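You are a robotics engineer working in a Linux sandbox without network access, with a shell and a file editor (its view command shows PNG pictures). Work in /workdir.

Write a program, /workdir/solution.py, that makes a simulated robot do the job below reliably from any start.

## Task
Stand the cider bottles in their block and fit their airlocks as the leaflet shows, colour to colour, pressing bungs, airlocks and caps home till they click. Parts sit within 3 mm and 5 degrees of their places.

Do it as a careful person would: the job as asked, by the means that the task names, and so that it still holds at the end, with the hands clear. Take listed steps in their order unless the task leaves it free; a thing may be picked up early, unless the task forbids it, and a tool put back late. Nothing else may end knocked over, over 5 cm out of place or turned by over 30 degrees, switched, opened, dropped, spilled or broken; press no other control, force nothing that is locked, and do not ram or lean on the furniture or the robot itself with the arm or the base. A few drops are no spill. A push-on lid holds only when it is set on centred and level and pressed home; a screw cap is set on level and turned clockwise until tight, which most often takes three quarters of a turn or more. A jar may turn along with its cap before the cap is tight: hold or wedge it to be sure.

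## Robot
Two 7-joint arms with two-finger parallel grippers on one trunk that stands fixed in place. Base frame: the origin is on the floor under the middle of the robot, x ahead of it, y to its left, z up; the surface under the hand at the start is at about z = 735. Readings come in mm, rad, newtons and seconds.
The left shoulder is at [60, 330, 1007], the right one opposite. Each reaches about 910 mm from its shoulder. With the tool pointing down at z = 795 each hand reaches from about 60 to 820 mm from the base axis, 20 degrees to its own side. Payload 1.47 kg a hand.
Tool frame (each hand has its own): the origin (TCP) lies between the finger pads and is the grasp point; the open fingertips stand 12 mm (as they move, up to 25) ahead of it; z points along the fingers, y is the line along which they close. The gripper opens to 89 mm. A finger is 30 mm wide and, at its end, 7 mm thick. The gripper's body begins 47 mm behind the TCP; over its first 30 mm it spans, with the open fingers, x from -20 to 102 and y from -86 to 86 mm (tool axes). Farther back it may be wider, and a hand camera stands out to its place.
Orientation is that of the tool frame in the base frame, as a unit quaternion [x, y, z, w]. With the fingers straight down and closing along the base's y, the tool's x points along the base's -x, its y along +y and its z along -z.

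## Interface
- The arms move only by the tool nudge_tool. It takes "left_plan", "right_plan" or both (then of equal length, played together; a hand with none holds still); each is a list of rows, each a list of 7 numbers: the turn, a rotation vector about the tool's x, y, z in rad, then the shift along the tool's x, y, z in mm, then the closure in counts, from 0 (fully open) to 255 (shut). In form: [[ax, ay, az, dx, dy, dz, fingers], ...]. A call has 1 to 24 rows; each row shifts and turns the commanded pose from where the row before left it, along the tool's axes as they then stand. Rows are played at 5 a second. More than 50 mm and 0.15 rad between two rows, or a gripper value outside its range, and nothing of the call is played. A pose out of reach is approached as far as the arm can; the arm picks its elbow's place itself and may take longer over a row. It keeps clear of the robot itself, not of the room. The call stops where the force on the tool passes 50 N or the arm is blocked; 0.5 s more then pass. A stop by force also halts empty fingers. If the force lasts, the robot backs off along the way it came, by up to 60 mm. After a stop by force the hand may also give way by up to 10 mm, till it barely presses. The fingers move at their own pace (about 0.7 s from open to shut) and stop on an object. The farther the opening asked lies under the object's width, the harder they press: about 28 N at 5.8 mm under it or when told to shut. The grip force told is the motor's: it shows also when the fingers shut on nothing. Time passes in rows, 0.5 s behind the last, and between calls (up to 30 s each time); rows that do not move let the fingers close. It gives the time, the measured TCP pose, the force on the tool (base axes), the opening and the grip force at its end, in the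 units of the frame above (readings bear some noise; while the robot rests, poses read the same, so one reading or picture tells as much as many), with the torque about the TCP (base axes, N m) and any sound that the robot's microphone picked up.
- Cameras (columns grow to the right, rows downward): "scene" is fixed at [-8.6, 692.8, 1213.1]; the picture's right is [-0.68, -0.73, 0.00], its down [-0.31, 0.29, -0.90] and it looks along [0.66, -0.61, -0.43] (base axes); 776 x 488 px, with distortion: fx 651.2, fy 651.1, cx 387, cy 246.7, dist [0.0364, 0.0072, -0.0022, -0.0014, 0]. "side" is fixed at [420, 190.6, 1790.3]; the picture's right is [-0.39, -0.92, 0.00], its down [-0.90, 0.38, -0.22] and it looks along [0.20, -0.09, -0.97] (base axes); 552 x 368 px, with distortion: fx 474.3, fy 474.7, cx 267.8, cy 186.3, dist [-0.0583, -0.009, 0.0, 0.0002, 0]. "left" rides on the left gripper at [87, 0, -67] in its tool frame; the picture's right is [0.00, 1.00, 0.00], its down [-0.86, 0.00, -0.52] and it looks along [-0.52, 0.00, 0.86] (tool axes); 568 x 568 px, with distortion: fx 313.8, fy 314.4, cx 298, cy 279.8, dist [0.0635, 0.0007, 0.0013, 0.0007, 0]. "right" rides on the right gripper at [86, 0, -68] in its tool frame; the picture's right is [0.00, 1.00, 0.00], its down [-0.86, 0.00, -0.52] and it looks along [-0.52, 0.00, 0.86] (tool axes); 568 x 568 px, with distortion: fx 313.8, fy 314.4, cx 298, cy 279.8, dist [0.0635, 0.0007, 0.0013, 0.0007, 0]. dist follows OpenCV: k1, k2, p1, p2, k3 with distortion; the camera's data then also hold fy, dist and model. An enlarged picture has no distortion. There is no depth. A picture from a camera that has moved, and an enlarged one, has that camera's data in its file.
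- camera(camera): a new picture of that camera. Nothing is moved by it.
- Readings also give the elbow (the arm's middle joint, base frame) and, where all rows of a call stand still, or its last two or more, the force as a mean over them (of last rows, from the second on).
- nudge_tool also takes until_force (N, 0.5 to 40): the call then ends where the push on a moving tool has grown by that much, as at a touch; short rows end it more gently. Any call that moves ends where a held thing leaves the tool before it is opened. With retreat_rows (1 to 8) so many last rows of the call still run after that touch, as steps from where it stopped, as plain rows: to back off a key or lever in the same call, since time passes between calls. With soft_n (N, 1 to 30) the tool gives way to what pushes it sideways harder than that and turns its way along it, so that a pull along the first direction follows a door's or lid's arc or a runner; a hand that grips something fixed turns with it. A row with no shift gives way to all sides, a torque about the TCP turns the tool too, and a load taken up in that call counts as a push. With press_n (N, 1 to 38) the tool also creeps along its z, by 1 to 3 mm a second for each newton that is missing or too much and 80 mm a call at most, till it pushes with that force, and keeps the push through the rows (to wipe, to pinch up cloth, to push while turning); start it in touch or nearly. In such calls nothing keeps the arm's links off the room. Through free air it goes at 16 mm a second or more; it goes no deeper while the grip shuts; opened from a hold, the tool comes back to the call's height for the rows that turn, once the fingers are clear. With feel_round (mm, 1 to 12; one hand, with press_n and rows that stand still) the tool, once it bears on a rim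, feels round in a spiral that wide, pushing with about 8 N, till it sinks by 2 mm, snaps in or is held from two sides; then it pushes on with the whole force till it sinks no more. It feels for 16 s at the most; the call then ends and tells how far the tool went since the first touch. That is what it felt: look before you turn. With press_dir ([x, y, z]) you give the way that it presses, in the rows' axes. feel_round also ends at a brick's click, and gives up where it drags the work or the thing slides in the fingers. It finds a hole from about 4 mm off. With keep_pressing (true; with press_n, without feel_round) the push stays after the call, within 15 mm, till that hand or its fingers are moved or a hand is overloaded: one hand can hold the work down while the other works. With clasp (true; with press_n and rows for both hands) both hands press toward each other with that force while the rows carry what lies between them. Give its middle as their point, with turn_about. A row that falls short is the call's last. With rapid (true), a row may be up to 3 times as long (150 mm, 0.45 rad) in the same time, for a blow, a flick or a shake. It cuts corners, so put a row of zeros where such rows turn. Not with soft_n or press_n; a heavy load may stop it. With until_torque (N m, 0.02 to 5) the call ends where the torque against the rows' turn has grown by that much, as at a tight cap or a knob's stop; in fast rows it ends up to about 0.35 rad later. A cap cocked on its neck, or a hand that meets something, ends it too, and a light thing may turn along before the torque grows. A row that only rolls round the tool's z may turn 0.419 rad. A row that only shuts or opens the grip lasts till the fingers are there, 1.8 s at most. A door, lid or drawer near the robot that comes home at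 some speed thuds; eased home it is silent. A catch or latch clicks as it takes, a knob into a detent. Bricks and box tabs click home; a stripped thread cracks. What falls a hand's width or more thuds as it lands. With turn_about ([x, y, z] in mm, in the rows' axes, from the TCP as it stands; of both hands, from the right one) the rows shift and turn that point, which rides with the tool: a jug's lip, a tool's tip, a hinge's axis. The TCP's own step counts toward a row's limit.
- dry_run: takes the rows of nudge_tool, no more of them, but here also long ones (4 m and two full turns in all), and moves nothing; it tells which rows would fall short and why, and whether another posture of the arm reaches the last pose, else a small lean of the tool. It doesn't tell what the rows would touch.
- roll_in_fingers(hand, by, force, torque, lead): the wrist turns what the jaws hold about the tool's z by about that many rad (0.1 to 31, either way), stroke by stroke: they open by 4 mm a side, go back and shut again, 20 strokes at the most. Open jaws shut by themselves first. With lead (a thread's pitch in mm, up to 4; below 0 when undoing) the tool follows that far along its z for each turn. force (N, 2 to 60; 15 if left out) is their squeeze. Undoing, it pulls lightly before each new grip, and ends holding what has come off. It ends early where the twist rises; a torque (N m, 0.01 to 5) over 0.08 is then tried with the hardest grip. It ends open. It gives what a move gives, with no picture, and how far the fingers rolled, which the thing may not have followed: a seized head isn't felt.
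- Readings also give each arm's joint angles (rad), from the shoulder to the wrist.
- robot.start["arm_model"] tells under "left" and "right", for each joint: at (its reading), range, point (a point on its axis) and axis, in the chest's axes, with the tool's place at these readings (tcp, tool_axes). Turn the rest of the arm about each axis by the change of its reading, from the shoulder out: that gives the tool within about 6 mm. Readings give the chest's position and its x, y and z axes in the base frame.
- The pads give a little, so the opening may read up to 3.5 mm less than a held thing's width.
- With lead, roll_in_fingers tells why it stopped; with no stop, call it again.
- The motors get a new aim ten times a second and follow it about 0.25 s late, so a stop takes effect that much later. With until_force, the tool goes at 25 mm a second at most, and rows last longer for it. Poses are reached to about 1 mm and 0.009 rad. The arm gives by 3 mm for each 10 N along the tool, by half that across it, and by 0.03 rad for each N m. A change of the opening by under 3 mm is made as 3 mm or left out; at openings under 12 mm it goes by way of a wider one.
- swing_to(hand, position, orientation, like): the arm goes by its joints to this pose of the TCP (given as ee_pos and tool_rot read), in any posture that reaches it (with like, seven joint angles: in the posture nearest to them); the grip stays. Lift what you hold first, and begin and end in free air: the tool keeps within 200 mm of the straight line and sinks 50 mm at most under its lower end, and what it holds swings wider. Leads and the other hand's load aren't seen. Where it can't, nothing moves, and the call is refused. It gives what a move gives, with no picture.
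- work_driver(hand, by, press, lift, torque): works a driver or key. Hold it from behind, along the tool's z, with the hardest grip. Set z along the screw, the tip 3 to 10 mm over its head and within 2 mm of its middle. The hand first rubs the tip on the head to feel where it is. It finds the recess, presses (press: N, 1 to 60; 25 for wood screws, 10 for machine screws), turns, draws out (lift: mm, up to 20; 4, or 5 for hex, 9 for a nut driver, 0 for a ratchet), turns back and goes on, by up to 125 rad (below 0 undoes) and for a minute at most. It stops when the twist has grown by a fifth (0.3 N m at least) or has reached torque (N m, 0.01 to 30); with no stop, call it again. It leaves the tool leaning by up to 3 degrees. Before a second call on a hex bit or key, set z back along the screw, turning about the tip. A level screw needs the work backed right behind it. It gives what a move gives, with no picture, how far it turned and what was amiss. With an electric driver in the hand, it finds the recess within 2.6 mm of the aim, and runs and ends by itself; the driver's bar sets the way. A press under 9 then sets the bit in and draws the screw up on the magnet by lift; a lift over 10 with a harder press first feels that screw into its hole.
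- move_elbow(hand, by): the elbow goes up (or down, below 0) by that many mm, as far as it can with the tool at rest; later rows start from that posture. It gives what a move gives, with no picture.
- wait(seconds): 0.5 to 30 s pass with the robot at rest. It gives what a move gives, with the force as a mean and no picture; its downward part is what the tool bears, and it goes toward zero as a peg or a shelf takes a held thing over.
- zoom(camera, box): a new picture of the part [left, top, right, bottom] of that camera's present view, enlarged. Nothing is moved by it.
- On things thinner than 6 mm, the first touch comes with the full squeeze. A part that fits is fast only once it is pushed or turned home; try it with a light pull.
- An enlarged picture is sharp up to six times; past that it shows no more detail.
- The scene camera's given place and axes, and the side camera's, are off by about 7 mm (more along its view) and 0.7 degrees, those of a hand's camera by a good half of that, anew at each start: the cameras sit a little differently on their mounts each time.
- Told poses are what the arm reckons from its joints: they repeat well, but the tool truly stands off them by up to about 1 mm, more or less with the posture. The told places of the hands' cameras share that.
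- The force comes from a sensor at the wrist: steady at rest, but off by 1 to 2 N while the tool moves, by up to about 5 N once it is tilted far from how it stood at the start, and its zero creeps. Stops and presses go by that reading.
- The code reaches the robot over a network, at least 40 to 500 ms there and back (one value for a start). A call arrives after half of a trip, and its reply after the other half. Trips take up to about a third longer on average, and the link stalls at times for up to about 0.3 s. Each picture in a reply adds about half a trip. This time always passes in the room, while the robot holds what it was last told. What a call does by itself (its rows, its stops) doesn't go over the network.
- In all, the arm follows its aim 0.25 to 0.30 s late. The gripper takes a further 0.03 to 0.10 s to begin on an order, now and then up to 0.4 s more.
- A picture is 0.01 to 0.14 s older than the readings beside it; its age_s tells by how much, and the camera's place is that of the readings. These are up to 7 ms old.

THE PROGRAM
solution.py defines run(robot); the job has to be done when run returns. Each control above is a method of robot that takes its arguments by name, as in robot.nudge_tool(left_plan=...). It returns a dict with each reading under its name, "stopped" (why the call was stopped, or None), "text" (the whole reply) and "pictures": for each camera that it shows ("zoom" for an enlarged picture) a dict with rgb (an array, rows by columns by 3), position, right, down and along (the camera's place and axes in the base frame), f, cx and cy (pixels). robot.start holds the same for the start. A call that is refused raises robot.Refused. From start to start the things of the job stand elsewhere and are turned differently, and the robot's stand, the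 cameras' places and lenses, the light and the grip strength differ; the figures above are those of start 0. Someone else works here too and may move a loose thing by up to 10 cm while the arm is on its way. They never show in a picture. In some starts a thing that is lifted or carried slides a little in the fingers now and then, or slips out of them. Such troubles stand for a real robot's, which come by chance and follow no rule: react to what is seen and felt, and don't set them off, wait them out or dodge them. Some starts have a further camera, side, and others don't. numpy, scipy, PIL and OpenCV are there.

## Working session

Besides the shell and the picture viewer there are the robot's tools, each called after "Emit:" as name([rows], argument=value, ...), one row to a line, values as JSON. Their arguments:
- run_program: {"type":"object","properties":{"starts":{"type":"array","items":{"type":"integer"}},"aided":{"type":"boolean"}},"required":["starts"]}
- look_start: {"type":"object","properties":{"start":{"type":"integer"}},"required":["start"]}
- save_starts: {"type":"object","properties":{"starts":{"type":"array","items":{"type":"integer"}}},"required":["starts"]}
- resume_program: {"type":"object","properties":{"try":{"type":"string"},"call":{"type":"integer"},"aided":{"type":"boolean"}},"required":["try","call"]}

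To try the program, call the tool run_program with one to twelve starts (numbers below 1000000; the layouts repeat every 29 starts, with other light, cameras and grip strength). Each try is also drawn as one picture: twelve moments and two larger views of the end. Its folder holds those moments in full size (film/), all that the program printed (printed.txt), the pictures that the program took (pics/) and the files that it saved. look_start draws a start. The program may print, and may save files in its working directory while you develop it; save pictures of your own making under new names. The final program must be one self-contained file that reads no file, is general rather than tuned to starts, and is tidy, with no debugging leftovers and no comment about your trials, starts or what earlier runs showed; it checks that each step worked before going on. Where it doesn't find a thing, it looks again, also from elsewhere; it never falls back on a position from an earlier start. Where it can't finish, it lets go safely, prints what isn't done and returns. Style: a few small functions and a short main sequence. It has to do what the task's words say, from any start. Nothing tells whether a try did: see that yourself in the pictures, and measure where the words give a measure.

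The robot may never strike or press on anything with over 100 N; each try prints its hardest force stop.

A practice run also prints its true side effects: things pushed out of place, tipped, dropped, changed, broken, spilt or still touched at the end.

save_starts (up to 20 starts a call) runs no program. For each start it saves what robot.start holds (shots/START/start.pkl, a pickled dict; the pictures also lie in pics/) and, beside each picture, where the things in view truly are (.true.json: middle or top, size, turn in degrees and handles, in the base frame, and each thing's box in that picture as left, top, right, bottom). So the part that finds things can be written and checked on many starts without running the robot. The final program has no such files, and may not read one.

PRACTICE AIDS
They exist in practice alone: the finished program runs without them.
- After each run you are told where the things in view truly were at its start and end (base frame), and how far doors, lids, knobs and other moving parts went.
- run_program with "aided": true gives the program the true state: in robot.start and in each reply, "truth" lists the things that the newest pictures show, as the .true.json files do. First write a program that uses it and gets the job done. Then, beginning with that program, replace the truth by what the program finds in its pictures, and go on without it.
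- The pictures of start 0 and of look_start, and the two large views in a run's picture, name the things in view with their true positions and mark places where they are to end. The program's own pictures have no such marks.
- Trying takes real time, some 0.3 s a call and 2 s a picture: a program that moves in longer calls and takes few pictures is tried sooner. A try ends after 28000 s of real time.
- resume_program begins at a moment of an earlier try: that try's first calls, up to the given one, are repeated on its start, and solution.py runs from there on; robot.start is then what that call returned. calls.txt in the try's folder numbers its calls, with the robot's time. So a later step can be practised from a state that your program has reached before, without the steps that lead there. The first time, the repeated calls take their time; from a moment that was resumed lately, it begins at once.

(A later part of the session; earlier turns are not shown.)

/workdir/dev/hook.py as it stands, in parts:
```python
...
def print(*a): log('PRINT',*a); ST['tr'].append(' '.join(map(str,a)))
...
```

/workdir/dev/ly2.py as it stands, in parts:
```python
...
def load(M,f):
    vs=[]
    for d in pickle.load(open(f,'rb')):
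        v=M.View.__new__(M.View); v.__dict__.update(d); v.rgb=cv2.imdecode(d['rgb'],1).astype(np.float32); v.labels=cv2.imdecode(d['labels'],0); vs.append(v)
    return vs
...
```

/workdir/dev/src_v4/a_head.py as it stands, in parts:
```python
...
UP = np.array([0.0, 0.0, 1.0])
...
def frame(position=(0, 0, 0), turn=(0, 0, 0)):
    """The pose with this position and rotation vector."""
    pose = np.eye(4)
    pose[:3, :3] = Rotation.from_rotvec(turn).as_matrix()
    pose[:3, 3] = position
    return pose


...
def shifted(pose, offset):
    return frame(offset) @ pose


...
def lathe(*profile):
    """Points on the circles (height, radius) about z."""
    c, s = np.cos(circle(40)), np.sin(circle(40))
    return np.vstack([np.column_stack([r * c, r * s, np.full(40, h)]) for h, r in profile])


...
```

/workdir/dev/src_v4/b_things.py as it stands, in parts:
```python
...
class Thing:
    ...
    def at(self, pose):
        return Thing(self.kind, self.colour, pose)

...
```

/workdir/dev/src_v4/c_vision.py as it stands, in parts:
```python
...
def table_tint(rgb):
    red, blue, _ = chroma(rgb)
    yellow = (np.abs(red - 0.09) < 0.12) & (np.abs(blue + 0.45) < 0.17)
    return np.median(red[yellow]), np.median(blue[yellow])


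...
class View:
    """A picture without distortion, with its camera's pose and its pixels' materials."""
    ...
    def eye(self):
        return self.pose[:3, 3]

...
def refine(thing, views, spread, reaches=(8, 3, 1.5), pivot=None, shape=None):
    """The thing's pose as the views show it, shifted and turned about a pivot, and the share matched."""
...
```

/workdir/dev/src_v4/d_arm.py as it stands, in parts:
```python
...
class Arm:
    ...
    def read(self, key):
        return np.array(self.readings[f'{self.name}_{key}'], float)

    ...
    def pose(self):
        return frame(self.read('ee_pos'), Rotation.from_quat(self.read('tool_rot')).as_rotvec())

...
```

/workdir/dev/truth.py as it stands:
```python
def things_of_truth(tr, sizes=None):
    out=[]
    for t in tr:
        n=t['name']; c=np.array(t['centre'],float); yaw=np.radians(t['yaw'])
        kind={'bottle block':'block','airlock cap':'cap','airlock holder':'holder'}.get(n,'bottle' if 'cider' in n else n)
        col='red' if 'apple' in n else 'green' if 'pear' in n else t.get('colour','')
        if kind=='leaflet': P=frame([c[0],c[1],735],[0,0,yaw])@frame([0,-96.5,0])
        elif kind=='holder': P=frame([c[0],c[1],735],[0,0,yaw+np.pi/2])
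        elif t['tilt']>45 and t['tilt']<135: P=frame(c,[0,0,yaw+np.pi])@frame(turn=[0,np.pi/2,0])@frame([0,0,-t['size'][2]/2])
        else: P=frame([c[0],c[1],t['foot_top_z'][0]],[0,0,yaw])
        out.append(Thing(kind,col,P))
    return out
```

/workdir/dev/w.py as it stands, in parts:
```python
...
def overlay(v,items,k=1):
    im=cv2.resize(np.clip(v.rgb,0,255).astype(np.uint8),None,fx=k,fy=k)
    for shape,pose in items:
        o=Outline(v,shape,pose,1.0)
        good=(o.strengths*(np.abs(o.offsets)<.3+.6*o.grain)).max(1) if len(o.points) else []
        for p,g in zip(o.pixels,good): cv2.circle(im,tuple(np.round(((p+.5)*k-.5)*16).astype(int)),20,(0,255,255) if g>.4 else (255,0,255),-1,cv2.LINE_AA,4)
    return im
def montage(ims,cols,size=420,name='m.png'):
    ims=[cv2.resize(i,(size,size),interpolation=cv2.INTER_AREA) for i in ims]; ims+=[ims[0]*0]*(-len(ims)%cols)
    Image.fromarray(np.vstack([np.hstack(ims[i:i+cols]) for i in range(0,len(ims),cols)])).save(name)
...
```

```bash
cd /workdir && cat src/a_head.py src/b_things.py
```

```text
"""Stands two cider bottles in their block, labels to the front, and fits bungs, airlocks, floats and caps.

Lengths are in mm and poses are 4x4 matrices in the base frame. A part's own frame has its
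origin under the part's middle and z up, as the part stands when it is assembled.
"""
import copy
import itertools
from collections import namedtuple
from contextlib import suppress
from dataclasses import dataclass

import cv2
import numpy as np
from numpy.linalg import inv, norm
from scipy.spatial.transform import Rotation

UP = np.array([0.0, 0.0, 1.0])
TABLE = 735.0


class Trouble(Exception):
    """A step did not go as planned."""


# ---------------------------------------------------------------- geometry

def frame(position=(0, 0, 0), turn=(0, 0, 0)):
    """The pose with this position and rotation vector."""
    pose = np.eye(4)
    pose[:3, :3] = Rotation.from_rotvec(turn).as_matrix()
    pose[:3, 3] = position
    return pose


def framed(position, axes):
    """The pose with this position and these x, y and z axes."""
    return frame(position, Rotation.from_matrix(np.transpose(axes)).as_rotvec())


def turn_of(poses):
    return Rotation.from_matrix(poses[..., :3, :3]).as_rotvec()


def yawed(angle):
    return frame(turn=(0, 0, angle))


def shifted(pose, offset):
    return frame(offset) @ pose


def apply(pose, points):
    return np.asarray(points, float) @ pose[:3, :3].T + pose[:3, 3]


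def unit(vector):
    return vector / norm(vector, axis=-1, keepdims=True)


def wrap(angle):
    return (angle + np.pi) % (2 * np.pi) - np.pi


def angle_between(a, b):
    return float(np.arccos(np.clip(unit(a) @ unit(b), -1, 1)))


def heading(vector):
    return float(np.arctan2(vector[1], vector[0]))


def first(items):
    return items[0]


def circle(count):
    return np.arange(count) * 2 * np.pi / count


def lathe(*profile):
    """Points on the circles (height, radius) about z."""
    c, s = np.cos(circle(40)), np.sin(circle(40))
    return np.vstack([np.column_stack([r * c, r * s, np.full(40, h)]) for h, r in profile])


def box(xs, ys, zs):
    return np.array(list(itertools.product(xs, ys, zs)), float)

# ---------------------------------------------------------------- the things

HOLES = {'red': (-56, 5.8, 0), 'green': (56, 5.8, 0)}

# Each shape is a stack of convex pieces; 'colour' stands for the part's own red or green.
# Flat pieces are rims and marks that show in pictures.
SHAPES = {
    'bottle': [('any', lathe((0, 27), (3, 29), (35, 29))),
               ('colour', lathe((35, 29.3), (88.3, 29.3))),
               ('amber', lathe((88.3, 29), (95, 29), (111.5, 21.3), (127, 12.8))),
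               ('glass', lathe((127, 13.5), (150, 13.5))),
               ('rim', lathe((150.1, 13.5))),
               ('rim', lathe((150.2, 10.6)))],
    'bung': [('colour', lathe((0, 7.5), (3.8, 8.8), (16, 8.8))),
             ('colour', lathe((16, 14), (30, 14))),
             ('colour', lathe((30.1, 14))),
             ('any', lathe((30.2, 5.5)))],
    'airlock': [('colour', lathe((0, 2.9), (1.5, 4), (20, 4))),
                ('colour', lathe((20, 9), (24, 9))),
                ('colour', lathe((24, 9), (30, 17.5), (34, 17.5))),
                ('glass', lathe((34, 17.5), (75, 17.5))),
                ('rim', lathe((75.1, 17.5))),
                ('rim', lathe((75.2, 14.8))),
                ('rim', lathe((34.1, 4), (61, 4)))],
    'float': [('pale', lathe((0, 11.2), (31.7, 11.1))),
              ('pale', lathe((31.7, 11.1), (34, 11.1), (34.7, 10.8), (35, 10.1))),
              ('pale', lathe((-0.1, 11.2))),
              ('pale', lathe((-0.2, 8.8)))],
    'cap': [('colour', lathe((0, 21), (9, 21))),
            ('colour', lathe((9, 21.1), (11.9, 21.1), (12.7, 20.7), (13, 20))),
            ('colour', lathe((-0.1, 21))),
            ('colour', lathe((-0.2, 18.8)))],
    'block': [('wood', box((-115, 115), (-55, 55), (0, 46))),
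              ('red', box((-82, -30), (-50, -31), (46.3,))),
              ('green', box((30, 82), (-50, -31), (46.3,))),
              ('any', lathe((46.1, 30.4)) + HOLES['red']),
              ('any', lathe((46.1, 30.4)) + HOLES['green'])],
    'holder': [('wood', box((-65, 65), (-25, 25), (0, 26)))],
    'leaflet': [('pale', box((-210, 210), (y, 195), (0, 1.9 * (y + 35)))) for y in range(0, 140, 35)],
    'clutter': [('any', box((0, 700), (-800, 800), (0, 160)))],
}
BOXES = ('block', 'holder', 'leaflet', 'clutter')
# These look alike both ways up but for the bore in their lower end, which is their last piece.
CUPS = ('float', 'cap')


@dataclass(eq=False)
class Thing:
    kind: str
    colour: str = ''
    pose: np.ndarray = None

    def __str__(self):
        return f'{self.colour} {self.kind}'.strip()

    @property
    def shape(self):
        """Each piece's material and its points in the thing's own frame."""
        return [(self.colour if material == 'colour' else material, points) for material, points in SHAPES[self.kind]]

    @property
    def points(self):
        return np.vstack([points for _, points in SHAPES[self.kind]])

    @property
    def height(self):
        return self.points[:, 2].max()

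    @property
    def middle(self):
        return apply(self.pose, self.height / 2 * UP)

    def at(self, pose):
        return Thing(self.kind, self.colour, pose)

    def turned_over(self):
        return self.at(self.pose @ frame(self.height * UP, (np.pi, 0, 0)))

    def distance(self, points):
        """How far the points lie outside the boxes or cylinders round the pieces."""
        x, y, z = np.tensordot(self.pose[:3, :3].T, np.moveaxis(points - self.pose[:3, 3], -1, 0), 1)
        local = np.array([x, y, z] if self.kind in BOXES else [np.sqrt(x * x + y * y), z])
        distances = []
        for material, corners in SHAPES[self.kind]:
            low, high = (bound[-len(local):].reshape(-1, *[1] * x.ndim) for bound in (corners.min(0), corners.max(0)))
            if high[-1] > low[-1] and material != 'rim':
                beyond = np.maximum(local - high, low - local)
                distances.append(np.sqrt(np.sum(np.maximum(beyond, 0) ** 2, 0)) + np.minimum(beyond.max(0), 0))
        return np.min(distances, 0)

    def balls(self):
        """Small balls (x, y, z, radius) on the part's rims, in its own frame."""
        return np.insert(self.points[::5], 3, 3, axis=1)


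def fingertip(width):
    """How far the fingertips stand ahead of the TCP at this opening."""
    return np.sqrt(55 ** 2 - (width / 2 - 9) ** 2) - 30.22


def finger_shape(width):
    """The fingers' pads, plates and links in the tool frame."""
    tip, side, bend = fingertip(width), 0.507 * width - 0.19, np.linspace(0, np.pi / 2, 5)
    pieces = []
    for inner, outer, back, half, corner in ((0, 1.4, 0.33, 14.73, 3.1), (1.4, 6.15, 0, 16.68, 4),
                                             (6.15, 13.14, 11, 8.36, 0.4)):
        rim = [*zip(half + corner * (np.cos(bend) - 1), tip - back + corner * (np.sin(bend) - 1)), (half, tip - 38)]
        points = np.vstack([box((-x, x), (side + inner, side + outer), (z,)) for x, z in rim])
        pieces += [('dark', points), ('dark', points * [1, -1, 1])]
    return pieces


def hand_shape(width):
    """All of the hand that its camera sees."""
    tip, side = fingertip(width), width / 2
    link = np.vstack([box((-14, 14), (side, side + 22), (tip - 32,)), box((-20, 20), (0, 66), (-55,))])
    return finger_shape(width) + [('dark', link), ('dark', link * [1, -1, 1]),
                                  ('dark', box((0, 42), (-120, 120), (-60, -46)))]
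```

```bash
cd /workdir && ls runs/051_start1068/pics | grep png | sort -n | tail -40 | tr '\n' ' '; echo; tail -75 runs/051_start1068/calls.txt | tr '\n' ';'; cat dev/w.py
```

```text
415_right.png 421_zoom.png 424_zoom.png 427_zoom.png 431_zoom.png 434_zoom.png 447_zoom.png 453_zoom.png 456_zoom.png 460_zoom.png 465_zoom.png 470_zoom.png 483_zoom.png 490_zoom.png 493_zoom.png 496_zoom.png 499_zoom.png 502_zoom.png 510_zoom.png 514_zoom.png 517_zoom.png 520_zoom.png 523_zoom.png 526_zoom.png 533_zoom.png 538_zoom.png 541_zoom.png 544_zoom.png 547_zoom.png 550_zoom.png 562_zoom.png 568_zoom.png 571_zoom.png 574_zoom.png 578_zoom.png 581_zoom.png 586_zoom.png 588_zoom.png 591_zoom.png 603_zoom.png 
478 969.0 s nudge_tool;479 971.0 s nudge_tool;480 972.6 s nudge_tool;481 974.7 s nudge_tool;482 975.2 s zoom;483 977.5 s nudge_tool;484 980.6 s swing_to;485 982.6 s swing_to;486 983.1 s zoom;487 985.5 s nudge_tool;488 989.0 s nudge_tool;489 989.5 s zoom;490 991.8 s nudge_tool;491 993.7 s nudge_tool;492 994.2 s zoom;493 997.1 s swing_to;494 999.0 s swing_to;495 999.6 s zoom;496 1001.5 s swing_to;497 1003.2 s nudge_tool;498 1003.9 s zoom;499 1005.6 s nudge_tool;500 1008.6 s nudge_tool;501 1011.4 s nudge_tool;502 1014.1 s nudge_tool;503 1016.8 s nudge_tool;504 1019.5 s nudge_tool;505 1022.2 s nudge_tool;506 1024.6 s nudge_tool;507 1026.5 s nudge_tool;508 1028.1 s nudge_tool;509 1030.2 s nudge_tool;510 1030.7 s zoom;511 1032.9 s nudge_tool;512 1034.5 s swing_to;513 1036.3 s swing_to;514 1038.3 s swing_to;515 1039.0 s zoom;516 1040.8 s nudge_tool;517 1044.2 s nudge_tool;518 1044.7 s zoom;519 1047.1 s nudge_tool;520 1049.0 s nudge_tool;521 1049.5 s zoom;522 1052.2 s swing_to;523 1054.6 s swing_to;524 1056.9 s swing_to;525 1057.5 s zoom;526 1059.8 s swing_to;527 1061.4 s nudge_tool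;528 1062.0 s zoom;529 1063.8 s nudge_tool;530 1066.1 s nudge_tool;531 1068.2 s nudge_tool;532 1069.9 s nudge_tool;533 1070.5 s zoom;534 1073.0 s swing_to;535 1073.6 s zoom;536 1075.8 s swing_to;537 1077.7 s nudge_tool;538 1078.2 s zoom;539 1080.0 s nudge_tool;540 1083.0 s nudge_tool;541 1085.6 s nudge_tool;542 1088.3 s nudge_tool;543 1091.0 s nudge_tool;544 1093.7 s nudge_tool;545 1095.9 s nudge_tool;546 1097.9 s nudge_tool;547 1099.4 s nudge_tool;548 1101.2 s nudge_tool;549 1101.8 s zoom;550 1104.6 s swing_to;551 1106.8 s swing_to;552 1109.2 s swing_to;import sys,pickle,glob,time,os
for m in sorted(glob.glob('/workdir/src/*.py')): exec(open(m).read())
exec(open('/workdir/dev/truth.py').read())
from PIL import Image
np.set_printoptions(precision=2,suppress=True,linewidth=220)
L=pickle.load(open('/workdir/dev/layouts.pkl','rb'))
def rec(f,mask=False):
    r=pickle.load(open(f,'rb')); p=dict(r['pic'],rgb=cv2.imdecode(r['png'],1)); v=View(p,r['tint'],np.eye(4)); v.pose=r['pose']; v.raw=p['rgb']
    if mask: v.labels[np.unpackbits(r['hidden']).reshape(v.labels.shape)>0]=HIDDEN
    r['view']=v; r['t']=Thing(*r['thing']); return r
def overlay(v,items,k=1):
    im=cv2.resize(np.clip(v.rgb,0,255).astype(np.uint8),None,fx=k,fy=k)
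    for shape,pose in items:
        o=Outline(v,shape,pose,1.0)
        good=(o.strengths*(np.abs(o.offsets)<.3+.6*o.grain)).max(1) if len(o.points) else []
        for p,g in zip(o.pixels,good): cv2.circle(im,tuple(np.round(((p+.5)*k-.5)*16).astype(int)),20,(0,255,255) if g>.4 else (255,0,255),-1,cv2.LINE_AA,4)
    return im
def montage(ims,cols,size=420,name='m.png'):
    ims=[cv2.resize(i,(size,size),interpolation=cv2.INTER_AREA) for i in ims]; ims+=[ims[0]*0]*(-len(ims)%cols)
    Image.fromarray(np.vstack([np.hstack(ims[i:i+cols]) for i in range(0,len(ims),cols)])).save(name)
def survey(f):
    out=[]
    for d in pickle.load(open(f,'rb')):
        v=View.__new__(View); v.__dict__.update(d,rgb=cv2.imdecode(d['rgb'],1).astype(np.float32),labels=cv2.imdecode(d['labels'],0)); out.append(v)
    return out
```

```bash
cd /workdir && cat src/g_bench.py src/d_arm.py
```

```text
# ---------------------------------------------------------------- the bench

COLOURS = ('red', 'green')
# The leaflet's steps: each part, what takes it, that thing's height and the depth to which the part goes in.
STEPS = {'bottle': ('block', 46, 34), 'bung': ('bottle', 150, 16), 'airlock': ('bung', 30, 20),
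         'float': ('airlock', 75, 41), 'cap': ('airlock', 75, 9)}
FLOAT_FALL = 19
SOUGHT = [('bottle', 'red'), ('bottle', 'green'), ('holder', ''), ('holder', ''),
          *itertools.product(('airlock', 'cap', 'bung'), COLOURS), ('float', ''), ('float', '')]


class Bench:
    """What is known of the table: the block, the parts fitted on it, the loose things and the leaflet."""

    def __init__(self, arms):
        self.arms, self.block, self.doubted = arms, None, None
        self.fitted, self.unclicked, self.faced = {}, [], []
        self.others = [Thing('clutter', '', frame((300, 0, TABLE)))]

    @property
    def things(self):
        return [thing for thing in (self.block, *self.fitted.values(), *self.others) if thing]

    def stack(self, colour):
        return [part for (_, side), part in self.fitted.items() if side == colour]

    def socket(self, kind, colour):
        return self.fitted.get((STEPS[kind][0], colour), self.block)

    def mouth(self, kind, colour):
        """The middle of the opening that takes this part."""
        hole = HOLES[colour] if kind == 'bottle' else 0
        return apply(self.socket(kind, colour).pose, hole + STEPS[kind][1] * UP)

    def seat(self, kind, colour):
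        return frame(self.mouth(kind, colour) - STEPS[kind][2] * UP)

    def release(self, kind, colour):
        """Where the hand lets go of the part: a float falls the last of the way."""
        return shifted(self.seat(kind, colour), FLOAT_FALL * (kind == 'float') * UP)

    def loose(self, kind, colour):
        """The part for this side; of the floats, the nearer one."""
        parts = [part for part in self.others if part.kind == kind and part.colour in (colour, '')]
        if not parts:
            raise Trouble(f'no {colour} {kind} is to be seen')
        return min(parts, key=lambda part: norm(part.middle - self.mouth(kind, colour)))

    def enter(self, part, colour):
        part.pose = self.seat(part.kind, colour)
        self.others.remove(part)
        self.fitted[part.kind, colour] = part

    def confirm(self, arm, thing, *how):
        """Locates a thing of the assembly; if it is not in its place, the next survey seeks it on the table."""
        self.doubted = thing
        view = locate(arm, thing, *how)
        self.doubted = None
        return view

    def survey(self, thorough):
        """Finds everything anew, with a second round of views if asked or if something is not well seen."""
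        views = []
        for lookouts in (LOOKOUTS, MORE_LOOKOUTS):
            views += [view for arm in self.arms for view in tour(arm, lookouts, self.things)]
            if self.read([view.copy() for view in views]) and not thorough:
                break
        self.doubted = None
        if not self.block:
            raise Trouble('the block is not to be seen')

    def read(self, views):
        """Takes the things' poses from the views; tells whether all were found, and the loose parts seen whole."""
        block, leaflet = find('block', '', views, []), find_leaflet(views)
        if not block:
            return False
        for part in self.fitted.values():
            part.pose = block.pose @ inv(self.block.pose) @ part.pose
        self.block, self.others = block, [leaflet] if leaflet else []
        for thing in self.things:
            explain(thing, views)
        missing = list(SOUGHT)
        for part in self.fitted.values():
            missing.remove((part.kind, part.colour))
        for kind, colour in list(missing):
            thing = find(kind, colour, views, self.things)
            if thing:
                missing.remove((kind, colour))
                self.others.append(thing)
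                explain(thing, views)
        for place, part in list(self.fitted.items()):
            fallen = part is self.doubted and find(part.kind, part.colour, views, self.things)
            if fallen:
                del self.fitted[place]
                self.others.append(fallen)
        return leaflet and not missing and all(is_shown(part, views) for part in self.others if part.kind in STEPS)
# ---------------------------------------------------------------- the arms

LINK = 62


def hand_balls(width):
    """Balls (x, y, z, radius) in the tool frame that fill the hand at this opening."""
    tip, side = fingertip(width), width / 2
    half = [(x, side + 3.2, tip - back, 3.2) for x in np.linspace(-13, 13, 5) for back in (3.2, 12, 22, 32)]
    half += [(x, side + 7.5, tip - back, 6) for x in (-3, 3) for back in (16, 26)]
    half += [(x, side + out, tip - back, 10) for x in (-6, 6) for out, back in ((10, 46), (24, 60))]
    half += [(0, 0.35 * width + 46, -0.3 * width - 39, 14), (0, 22, -77, 31), (0, 15, -110, 39)]
    middle = [(91, 0, -77, 21), (63, 0, -98, 15), (-40, 0, -90, 24), (0, 0, -150, 43), (0, 0, -200, 52),
              (0, 0, -247, 58)]
    return np.vstack([half, np.array(half) * [1, -1, 1, 1], middle])


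def carried(poses, balls):
    """The balls as each of these poses places them."""
    centres = balls[:, :3] @ np.swapaxes(poses[..., :3, :3], -1, -2) + poses[..., None, :3, 3]
    return np.concatenate([centres, np.broadcast_to(balls[:, 3:], (*centres.shape[:-1], 1))], -1)


def tool_pose(position, azimuth, tilt):
    """The fingers point down but for a tilt toward the azimuth; the camera is on that side."""
    return frame(position, (0, 0, azimuth)) @ frame(turn=(0, -tilt, 0)) @ frame(turn=(np.pi, 0, 0))


class Chain:
    """An arm's kinematics, for many postures at once."""

    def __init__(self, model, chest, side):
        self.side = side
        self.at = np.array(model['at'])
        self.limits = np.array(model['range']).T + [[0.12], [-0.12]]
        self.limits[0, 3] = 0.6
        self.points, self.axes = apply(chest, model['point']), unit(np.array(model['axis'])) @ chest[:3, :3].T
        self.tool = chest @ framed(model['tcp'], model['tool_axes'])

    def forward(self, joints):
        """The tool's poses, and the joints' points and axes."""
        poses, points, axes = np.tile(np.eye(4), (len(joints), 1, 1)), [], []
        for point, axis, angles in zip(self.points, self.axes, (joints - self.at).T):
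            points.append(poses[:, :3, :3] @ point + poses[:, :3, 3])
            axes.append(poses[:, :3, :3] @ axis)
            poses[:, :3, :3] = poses[:, :3, :3] @ Rotation.from_rotvec(np.outer(angles, axis)).as_matrix()
            poses[:, :3, 3] = points[-1] - poses[:, :3, :3] @ point
        return poses @ self.tool, np.stack(points, 1), np.stack(axes, 1)

    def approach(self, targets, joints, rounds=12):
        """Postures near these that reach the targets, and whether each does."""
        for _ in range(rounds):
            poses, points, axes = self.forward(joints)
            turns = Rotation.from_matrix(targets[:, :3, :3] @ np.swapaxes(poses[:, :3, :3], 1, 2))
            errors = np.hstack([(targets - poses)[:, :3, 3] / 300, turns.as_rotvec()])
            slopes = np.concatenate([np.cross(axes, poses[:, None, :3, 3] - points) / 300, axes], 2)
            damping = 1e-3 + 0.3 * np.sum(errors ** 2, 1)
            square = np.swapaxes(slopes, 1, 2) @ slopes + damping[:, None, None] * np.eye(6)
            steps = (slopes @ np.linalg.solve(square, errors[..., None]))[..., 0]
            joints = joints + steps / np.maximum(1, np.abs(steps).max(1, keepdims=True) / 0.5)
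            joints = np.clip(joints, *self.limits)
        return joints, norm(errors, axis=1) < 2e-3

    def solve(self, targets):
        """Postures with the elbow up that reach the targets, and whether each does."""
        wrists = targets[:, :3, 3] - 247 * targets[:, :3, 2] - self.points[0]
        joints = np.tile([0, 0.1, 0, 1.9, 0, 1.1, 0], (len(targets), 1))
        joints[:, 0] = -self.side * np.arctan2(wrists[:, 1], wrists[:, 0])
        poses, _, axes = self.forward(joints)
        twists = np.sum(np.cross(poses[:, :3, 1], targets[:, :3, 1]) * axes[:, 6], 1)
        joints[:, 6] = np.arctan2(twists, np.sum(poses[:, :3, 1] * targets[:, :3, 1], 1))
        return self.approach(targets, joints, 22)

    def within_reach(self, targets):
        """The targets, drawn in level toward the shoulder where the wrist would be too far out."""
        wrists = targets[:, :3, 3] - 247 * targets[:, :3, 2] - self.points[0]
        allowed = np.sqrt(np.maximum(615 ** 2 - wrists[:, 2] ** 2, 300 ** 2))
        excess = np.maximum(np.hypot(*wrists[:, :2].T) - allowed, 0)
        targets = targets.copy()
        targets[:, :2, 3] -= unit(wrists[:, :2]) * excess[:, None]
        return targets

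    def strain(self, joints):
        """A cost that grows as a posture nears its limits or a stretched elbow."""
        spare = np.minimum(joints - self.limits[0], self.limits[1] - joints)
        return np.sum(np.maximum(0, 1 - spare / 0.4) ** 2, 1) + 0.15 * np.sum(joints[:, [2, 4]] ** 2, 1)

    def link_balls(self, joints):
        _, points, _ = self.forward(joints)
        centres = [points[:, a] + share * (points[:, b] - points[:, a])
                   for a, b, shares in ((1, 3, (0.4, 0.7)), (3, 4, (0, 0.25, 0.5, 0.75, 1))) for share in shares]
        return np.dstack([np.stack(centres, 1), np.full((len(joints), len(centres)), LINK)])


class Arm:
    """One arm: its readings, the pose last asked of it, what it holds and its plain moves."""

    def __init__(self, robot, name, readings):
        self.robot, self.name, self.readings = robot, name, readings
        self.side = 1 if name == 'left' else -1
        chest = framed(readings['chest position'], readings['chest axes'])
        self.chain = Chain(readings['arm_model'][name], chest, self.side)
        self.aim, self.closure, self.trail = self.pose, 0, [self.joints]
        self.load, self.grasp, self.other = None, None, None
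        self.camera, self.shunned = Camera(self), []

    def read(self, key):
        return np.array(self.readings[f'{self.name}_{key}'], float)

    @property
    def pose(self):
        return frame(self.read('ee_pos'), Rotation.from_quat(self.read('tool_rot')).as_rotvec())

    @property
    def joints(self):
        return self.read('joint angles')

    @property
    def width(self):
        return float(self.read('gripper_width'))

    @property
    def load_pose(self):
        return self.pose @ inv(self.grasp)

    def call(self, control, **arguments):
        try:
            reply = control(**arguments)
        except self.robot.Refused as refusal:
            raise Trouble(f'the {self.name} arm refused: {refusal}') from None
        self.readings.update(reply)
        return reply

    def swing(self, pose, joints):
        """Goes to the pose by the joints or, where that is refused, along the same curve by the tool."""
        try:
            reply = self.call(self.robot.swing_to, hand=self.name, position=pose[:3, 3].tolist(), like=joints.tolist(),
                              orientation=Rotation.from_matrix(pose[:3, :3]).as_quat().tolist())
            arrived = not reply['stopped']
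        except Trouble:
            curve = self.chain.forward(np.linspace(self.joints, joints, 4)[1:-1])[0]
            arrived = all(self.slide(stop) for stop in (*curve, pose))
        self.aim = pose if arrived else self.pose
        if not arrived:
            raise Trouble(f'the {self.name} arm was stopped on its way')

    def play(self, rows, **options):
        plan = [[*map(float, row), self.closure] for row in rows]
        return self.call(self.robot.nudge_tool, **{f'{self.name}_plan': plan}, **options)

    def slide(self, target, step=15, **options):
        """Goes straight to the target; tells whether it got there."""
        change = inv(self.aim) @ target
        turn, shift = turn_of(change), change[:3, 3]
        count = min(int(max(norm(shift) / step, norm(turn) / 0.08)) + 1, 24)
        rows = [[*turn / count, *shift / count @ frame(turn=turn * row / count)[:3, :3]] for row in range(count)]
        stopped = self.play(rows, **options)['stopped']
        arrived = not stopped and norm((self.pose - target)[:3, 3]) < 4
        self.aim = target if arrived else self.pose
        return arrived

    def open_to(self, width):
        self.closure = int(np.clip(round((88.8 - width) / 0.351), 0, 255))
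        self.play([np.zeros(6)])

    def balls(self, joints, poses=None):
        """Balls that cover the arm, the hand and its load in each of these postures."""
        poses = self.chain.forward(joints)[0] if poses is None else poses
        balls = [carried(poses, hand_balls(self.width)), self.chain.link_balls(joints)]
        if self.load:
            balls.append(carried(poses @ inv(self.grasp), self.load.balls()))
        return np.concatenate(balls, 1)
```

```bash
cd /workdir && cat > /tmp/mm.py <<'E'
import sys
from PIL import Image, ImageDraw
d=sys.argv[1]; ns=sys.argv[2:]
W=320; cols=4
im=Image.new('RGB',(W*cols,W*((len(ns)+cols-1)//cols)))
for i,n in enumerate(ns):
    a=Image.open(f'{d}/pics/{n}_zoom.png').convert('RGB').resize((W,W)); ImageDraw.Draw(a).text((4,4),n,fill=(255,0,255)); im.paste(a,(i%cols*W,i//cols*W))
im.save('/workdir/m.png')
E
python3 /tmp/mm.py runs/051_start1068 499 502 510 523 526 533 547 550 578 581 586 588 591 603; cat src/f_look.py
```

```text
# ---------------------------------------------------------------- the hands' cameras

class Camera:
    """A hand's camera: its place on the tool, its colours and how it sits askew on its mount."""

    def __init__(self, arm):
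        self.arm, self.tint, self.correction, self.fingers = arm, None, np.eye(4), []
        self.lens = View(arm.readings['pictures'][arm.name], (0, 0), np.eye(4))
        self.mount = inv(arm.pose) @ self.lens.told

    def shoot(self, point=None, radius=0):
        """A whole view, or an enlarged one of this much round the point."""
        robot, name = self.arm.robot, self.arm.name
        if point is None:
            picture = self.arm.call(robot.camera, camera=name)['pictures'][name]
        else:
            self.lens.pose = self.arm.pose @ self.mount @ self.correction
            half = np.clip(radius / self.lens.scale(point), 48, self.lens.size.min() / 2 - 2)
            middle = np.clip(self.lens.project(point), half, self.lens.size - 1 - half)
            window = [int(edge) for edge in (*(middle - half), *(middle + half))]
            picture = self.arm.call(robot.zoom, camera=name, box=window)['pictures']['zoom']
        self.tint = self.tint or table_tint(picture['rgb'])
        return View(picture, self.tint, self.correction)

    def look(self, point=None, radius=0):
        """Such a view with the hand's own pixels hidden."""
        view = self.shoot(point, radius)
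        view.hide(hand_shape(self.arm.width), self.arm.pose, 3)
        return view

    def see_fingers(self):
        """Finds the camera's true place on the tool from the open and the shut fingers."""
        for width, radius in ((89, 62), (0, 30)):
            self.arm.open_to(width)
            view = self.shoot(apply(self.arm.pose, (0, 0, 12)), radius)
            self.mount = inv(self.arm.pose) @ view.told
            self.fingers.append((view, finger_shape(self.arm.width), self.arm.pose))
        self.calibrate([], np.eye(4), (12, 5, 2, 1))

    def calibrate(self, sights, pose, reaches=(6, 3, 1.5, 1)):
        """Fits the correction to the fingers and to these sights of one thing that rests at about this pose."""
        everything = [(view, shape) for view, shape, _ in self.fingers] + sights

        def place(offsets):
            resting = pose @ frame(offsets[6:9], (0, 0, offsets[9]))
            poses = [tool for _, _, tool in self.fingers] + [resting] * len(sights)
            change = inv(frame(offsets[:3], offsets[3:6]))
            return [view.pose @ change @ inv(view.pose) @ seen for (view, _), seen in zip(everything, poses)]

        offsets, _ = align(everything, place, (4, 4, 4, 0.007, 0.007, 0.007, 3, 3, 0.7, 0.02), reaches)
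        self.correction = self.correction @ frame(offsets[:3], offsets[3:6])
        for view, _ in everything:
            view.pose = view.told @ self.correction


# Places of the left tool, with azimuth and tilt in degrees; the right one's are mirrored.
LOOKOUTS = ((480, 360, 1110, 0, 31), (600, 330, 1080, -50, 10), (620, 100, 1080, 0, 10), (420, 60, 1110, 0, 38))
MORE_LOOKOUTS = ((380, 200, 1060, 0, 15), (600, 420, 1060, 40, 30), (700, 240, 1090, -20, 30), (660, 0, 1080, -60, 25))


def tour(arm, lookouts, things):
    """The arm's views from the lookouts that it can reach; the first tour also calibrates its camera."""
    camera, views = arm.camera, []
    fresh = not camera.fingers
    park(arm.other, things)
    for x, y, z, azimuth, tilt in lookouts:
        try:
            travel(arm, tool_pose((x, y * arm.side, z), *np.radians([azimuth * arm.side, tilt])), things)
        except Trouble:
            continue
        if not camera.fingers:
            camera.see_fingers()
        if arm.width > 2:
            arm.open_to(0)
        views.append(camera.look())
    block = fresh and find('block', '', views, [])
    if block:
        camera.calibrate([(view, block.shape) for view in views], block.pose)
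    return views


# The share of its outline that a close look has to show of a thing.
LEAST_SHARE = {'block': 0.3, 'bottle': 0.27, 'bung': 0.38, 'airlock': 0.33, 'float': 0.4, 'cap': 0.35}


def sight_lines(eye, points):
    """Points along the lines from the eye to just short of these points."""
    return (eye + np.linspace(0.15, 0.9, 30)[:, None, None] * (points - eye)).swapaxes(0, 1)


def locate(arm, thing, things, spread, point=None, radius=None):
    """Corrects the thing's pose by a close look at it, or at this point of it; returns the view."""
    point = thing.middle if point is None else point
    view = arm.camera.look(point, radius or norm(np.ptp(thing.points, axis=0)) / 2 + 15)
    if arm.load:
        arm.load.pose = arm.load_pose
    points = apply(thing.pose, thing.points[::7])
    for other in things:
        lines = sight_lines(view.eye, points[other.distance(points) > 2])
        if other is not thing and np.any(other.distance(lines) < 0):
            view.hide(other.shape, other.pose, 8)
    sunk = thing.kind == 'bottle' and support_height(thing.middle, things) > thing.pose[2, 3] + 25
    shape = thing.shape[1:] if sunk else thing.shape
    pose, share = refine(thing, [view], spread, shape=shape)
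    if share < 1.5 * LEAST_SHARE[thing.kind]:
        starts = [thing.at(shifted(thing.pose, offset)) for offset in lathe((0, 2.2 * spread[0]))[::5]]
        fits = [refine(start, [view], spread, shape=shape) for start in starts]
        pose, share = max([(pose, share), *fits], key=lambda fit: fit[1])
    if share < LEAST_SHARE[thing.kind]:
        raise Trouble(f'the {thing} is not where it was expected')
    thing.pose = pose
    return view


def is_turned_over(part, view):
    """Whether the end of the part that faces the camera is open where it should be closed, or the reverse."""
    lower_end = (view.eye - part.middle) @ part.pose[:3, 2] < 0
    opened = part.at(part.pose) if lower_end else part.turned_over()
    opened.pose, _ = refine(opened, [view], (1, 1, 1, 0, 0, 0), (2, 1), shape=part.shape[-2:-1])
    _, share = refine(opened, [view], (0.1, 0.1, 0.1, 0, 0, 0), (1,), shape=part.shape[-1:])
    return (share > 0.33) != lower_end


def inspect(arm, part, things):
    """Corrects a loose part's pose by a close look; tells whether it is the way round that it was thought."""
    axis = part.pose[:3, 2].copy()
    try:
        view = locate(arm, part, things, table_play(part, 1))
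    except Trouble:
        if part.kind not in CUPS:
            raise
        part.pose = part.turned_over().pose
        view = locate(arm, part, things, table_play(part, 1))
    if part.kind in CUPS and is_turned_over(part, view):
        part.pose = part.turned_over().pose
    return axis @ part.pose[:3, 2] > 0


def check_grip(arm):
    """Checks that the hand holds its load, and sees how the load sits between the fingers."""
    part, width = arm.load, PINCH[arm.load.kind].width
    if not (0.6 if part.kind == 'bung' else 0.8) * width < arm.width < width + 4:
        raise Trouble(f'the {part} is not properly in the hand')
    part.pose = arm.load_pose
    take = arm.camera.look if part.kind == 'bottle' else arm.camera.shoot
    view = take(part.middle, norm(np.ptp(part.points, axis=0)) / 2 + 8)
    shape = part.shape
    if part.kind == 'bung':
        across = unit(arm.grasp[:3, 1] * [1, 1, 0])
        squash = min(arm.width / width, 1) - 1
        shape = [(material, points + squash * np.outer(points @ across, across)) for material, points in shape]
    pinch = arm.pose @ frame((0, 0, fingertip(arm.width) - 8))
    play, share = np.array([3, 0.6, 3, 0.015, 0.09, 0.015]), -1
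    for shift, scale, reach in ((0, 1, 10), (0, 1, 3), (-3, 1, 3), (3, 1, 3), (0, 2.5, 24)):
        fit = refine(part.at(part.pose @ frame(shift * UP)), [view], scale * play, (reach, reach / 2.5 + 1, 2, 1),
                     pinch, shape)
        if fit[1] > share + 0.03 * scale:
            pose, share = fit
    if share < LEAST_SHARE[part.kind]:
        raise Trouble(f'the {part} cannot be made out in the hand')
    arm.grasp = inv(pose) @ arm.pose


# Half of the angle that a bottle's label spans, and the heights of the label and of the sleeve above it.
LABEL_ANGLE, LABEL_HEIGHTS, SLEEVE_HEIGHTS = 0.84, np.arange(47, 77), np.arange(81, 87)
# Tool poses from which the camera sees a label that faces along the bottle's x.
LABEL_LOOKOUTS = np.array([tool_pose((170, 0, 115), np.pi, 0.96), tool_pose((130, 0, 110), np.pi, 0.87),
                           tool_pose((70, 0, 200), 0, -0.45)])


def label_heading(bottle, view):
    """The way that a standing bottle's label faces; away from the camera if none of it shows."""
    angles = circle(720)
    outward = np.column_stack([np.cos(angles), np.sin(angles), np.zeros_like(angles)])
    ring = bottle.pose[:3, 3] + 29.3 * outward
    on_label, on_sleeve = (np.mean(view.labels_at(view.project(ring + heights[:, None, None] * UP))
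                                   == LABELS[bottle.colour], 0) for heights in (LABEL_HEIGHTS, SLEEVE_HEIGHTS))
    shown = (on_sleeve > 0.5) & (np.sum(unit((view.eye - ring) * (1, 1, 0)) * outward, 1) > 0.3)
    if shown.mean() < 0.25:
        raise Trouble(f'the sleeve of the {bottle} cannot be made out')
    merits = (np.abs(wrap(angles[:, None] - angles)) < LABEL_ANGLE) @ (shown * (1 - 2 * on_label))
    return heading(np.exp(merits - merits.max()) @ outward)
```

View /workdir/m.png

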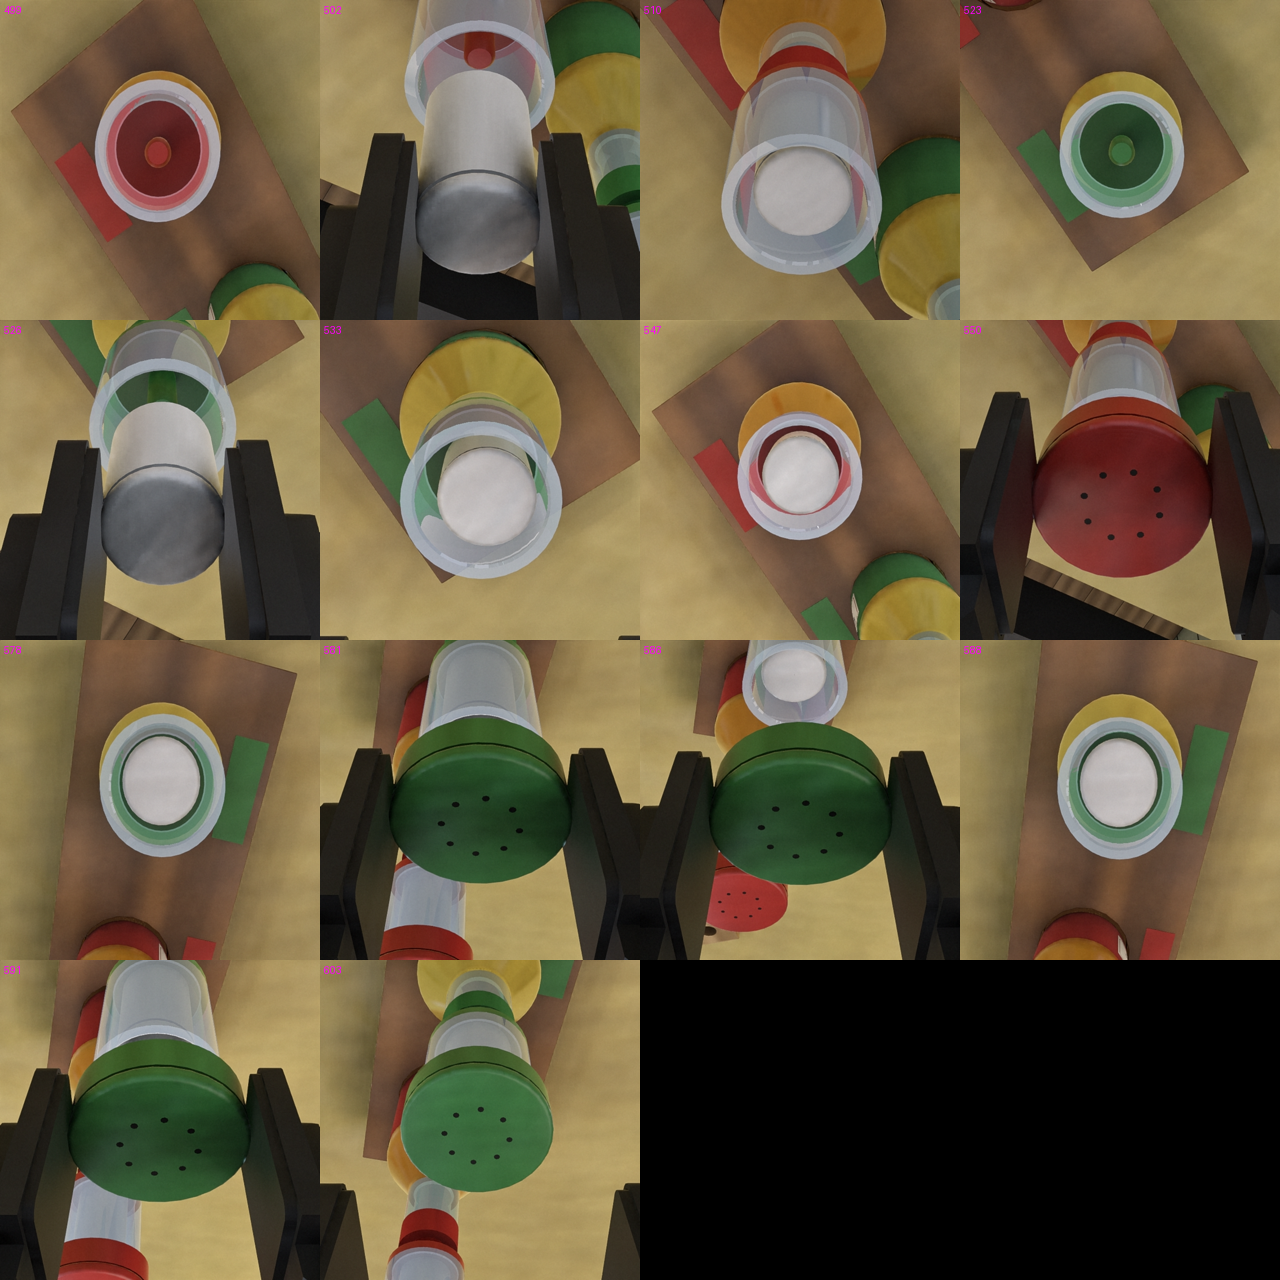

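```bash
cd /workdir && cat > /tmp/f2.py <<'E'
exec(open('/workdir/dev/w.py').read())
import json
d=sys.argv[1]; col=sys.argv[2]; xy=np.array(eval(sys.argv[3]),float)
tint=table_tint(np.array(Image.open(d+'/pics/000_right.png'))[...,:3]); ims=[]
for n in sys.argv[4:]:
    j=f'{d}/pics/{n}_zoom.json'
    p=json.load(open(j)); p['rgb']=np.array(Image.open(j[:-4]+'png'))[...,:3]
    v=View(p,tint,np.eye(4))
    A=Thing('airlock',col,frame((*xy,891))); A.pose,sa=refine(A,[v],(6,6,2,0,0,0),(14,6,3,1.5,1))
    F=Thing('float','',shifted(A.pose,34*UP))
    best=max([refine(F.at(shifted(F.pose,o)),[v],(2,2,0.2,0,0,0),(3,1.5,1)) for o in [np.zeros(3),*lathe((0,2.5))[::5]]],key=lambda f:f[1])
    o=(best[0]-A.pose)[:3,3]; print(n,A.pose[:3,3],round(sa,2),round(best[1],2),o,norm(o[:2]).round(2))
    ims.append(overlay(v,[(A.shape,A.pose),(F.shape,best[0])]))
montage(ims,len(ims),420)
E
OMP_NUM_THREADS=1 python3 /tmp/f2.py runs/051_start1068 green "(439,-129)" 533 578 588; ls runs/051_start1068/film; cat runs/051_start1068/calls.txt | awk '{print $1,$2,$4}' | sed -n '1,400p' | awk 'NR>1{d=$2-p; if(d>8)print $0,d}{p=$2}'
```

```text
533 [ 439.81 -128.96  894.32] 0.55 0.64 [-0.1 -1.6 34. ] 1.6
578 [ 438.09 -130.97  894.04] 0.61 0.91 [-0.09 -1.62 34.05] 1.62
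588 [ 437.77 -131.04  894.07] 0.6 0.91 [-0.11 -1.69 34.05] 1.69
00_0s.png
01_35s.png
02_84s.png
03_138s.png
04_195s.png
05_268s.png
06_372s.png
07_516s.png
08_718s.png
09_839s.png
10_983s.png
11_1109s.png
33 72.2 swing_to 17.6
52 138.2 swing_to 33.5
80 194.8 swing_to 8.2
241 489.7 nudge_tool 8.3
351 718.4 swing_to 12.5
```

View /workdir/m.png

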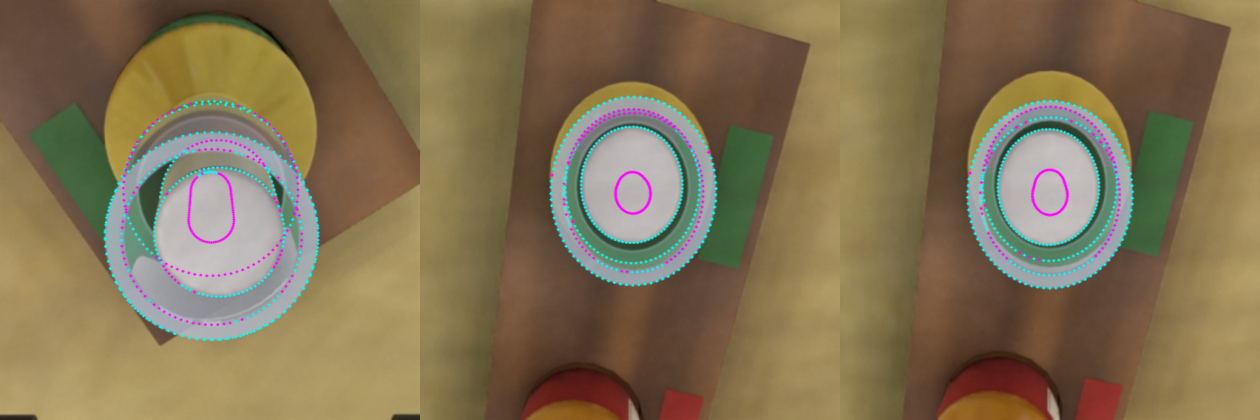

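```bash
cd /workdir && f=$(ls shots/*/pics/*.true.json | head -1); head -c 900 $f; echo; cat dev/mkd.sh; cat dev/xt.py | head -40
```

```text
{"time_s": 0.0, "things": [{"name": "bottle block", "centre": [672.0, 91.0, 758.0], "size": [230.0, 110.0, 46.0], "yaw": -96.0, "tilt": 0, "foot_top_z": [735.0, 781.0], "box": [124, 303, 286, 385]}, {"name": "apple cider bottle", "centre": [538.0, 117.0, 810.0], "size": [58.0, 58.0, 150.0], "yaw": 38.0, "tilt": 0, "foot_top_z": [735.0, 885.0], "box": [178, 248, 240, 342]}, {"name": "float", "centre": [484.0, 390.0, 752.0], "size": [23.0, 22.0, 35.0], "yaw": -71.0, "tilt": 0, "foot_top_z": [735.0, 770.0], "box": [406, 222, 432, 248]}, {"name": "pear cider bottle", "centre": [812.0, -89.0, 810.0], "size": [58.0, 58.0, 150.0], "yaw": 100.0, "tilt": 0, "foot_top_z": [735.0, 885.0]}, {"name": "float", "centre": [558.0, 3.0, 752.0], "size": [23.0, 22.0, 35.0], "yaw": -53.0, "tilt": 0, "foot_top_z": [735.0, 770.0], "box": [127, 270, 153, 296]}, {"name": "bung", "centre": [686.0, 261.0, 750.0], 
#!/bin/bash
# dev build: all modules plus logging hook
cd /workdir; (for m in src/*.py; do cat $m; echo; echo; done; cat dev/hook.py "$@") > solution.py; python3 -m py_compile solution.py
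_fit_both=fit_both
TRIES=4
def fit_both(kind,bench):
    if kind!='bottle': return
    bench.survey(False)
    colour='red' if int(bench.block.pose[0,3]/25)%2 else 'green'
    part=bench.loose('bottle',colour)
    try:
        move=direct_move(bench.arms,part,part.pose,None,bench.things)
        pick(move,part,bench.things)
        arm=move.arm
        spot=next(free_spots(part,bench.things))
        pose,joints=best_reach(arm,[frame(spot)],bench.things)
        travel(arm, shifted(pose @ arm.grasp, LIFT), bench.things, joints)
        arm.slide(shifted(pose @ arm.grasp, -4*UP),step=3,until_force=4)
        y=unit(arm.pose[:3,1]*(1,1,0))
        d=max([y,-y],key=lambda d:min(t.distance(spot+20*UP+np.outer([60,100,140],d)).min() for t in bench.things if t is not part))
        foot=spot+29*d; ax=np.cross(UP,d); a0=arm.aim
        for ang in (0.3,0.6,0.8):
            arm.slide(frame(foot,ang*ax)@frame(-foot)@a0)
        arm.open_to(88); arm.load=None
        arm.slide(arm.aim@BACK); arm.slide(shifted(arm.aim,100*UP))
        arm.robot.wait(seconds=3)
        part.pose=lowered(part, frame(foot,np.pi/2*ax),TABLE)
    except Trouble as t: print('setup',t)
    free_hands(bench)
    bench.survey(False)
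    print('laid',[(str(t),np.round(t.middle),np.round(t.pose[2,2],2)) for t in bench.others if t.kind=='bottle' and t.colour==colour])
    persist(bench,fit,'bottle',colour)
def face_front(colour,bench): pass
def finish(bench): pass
```

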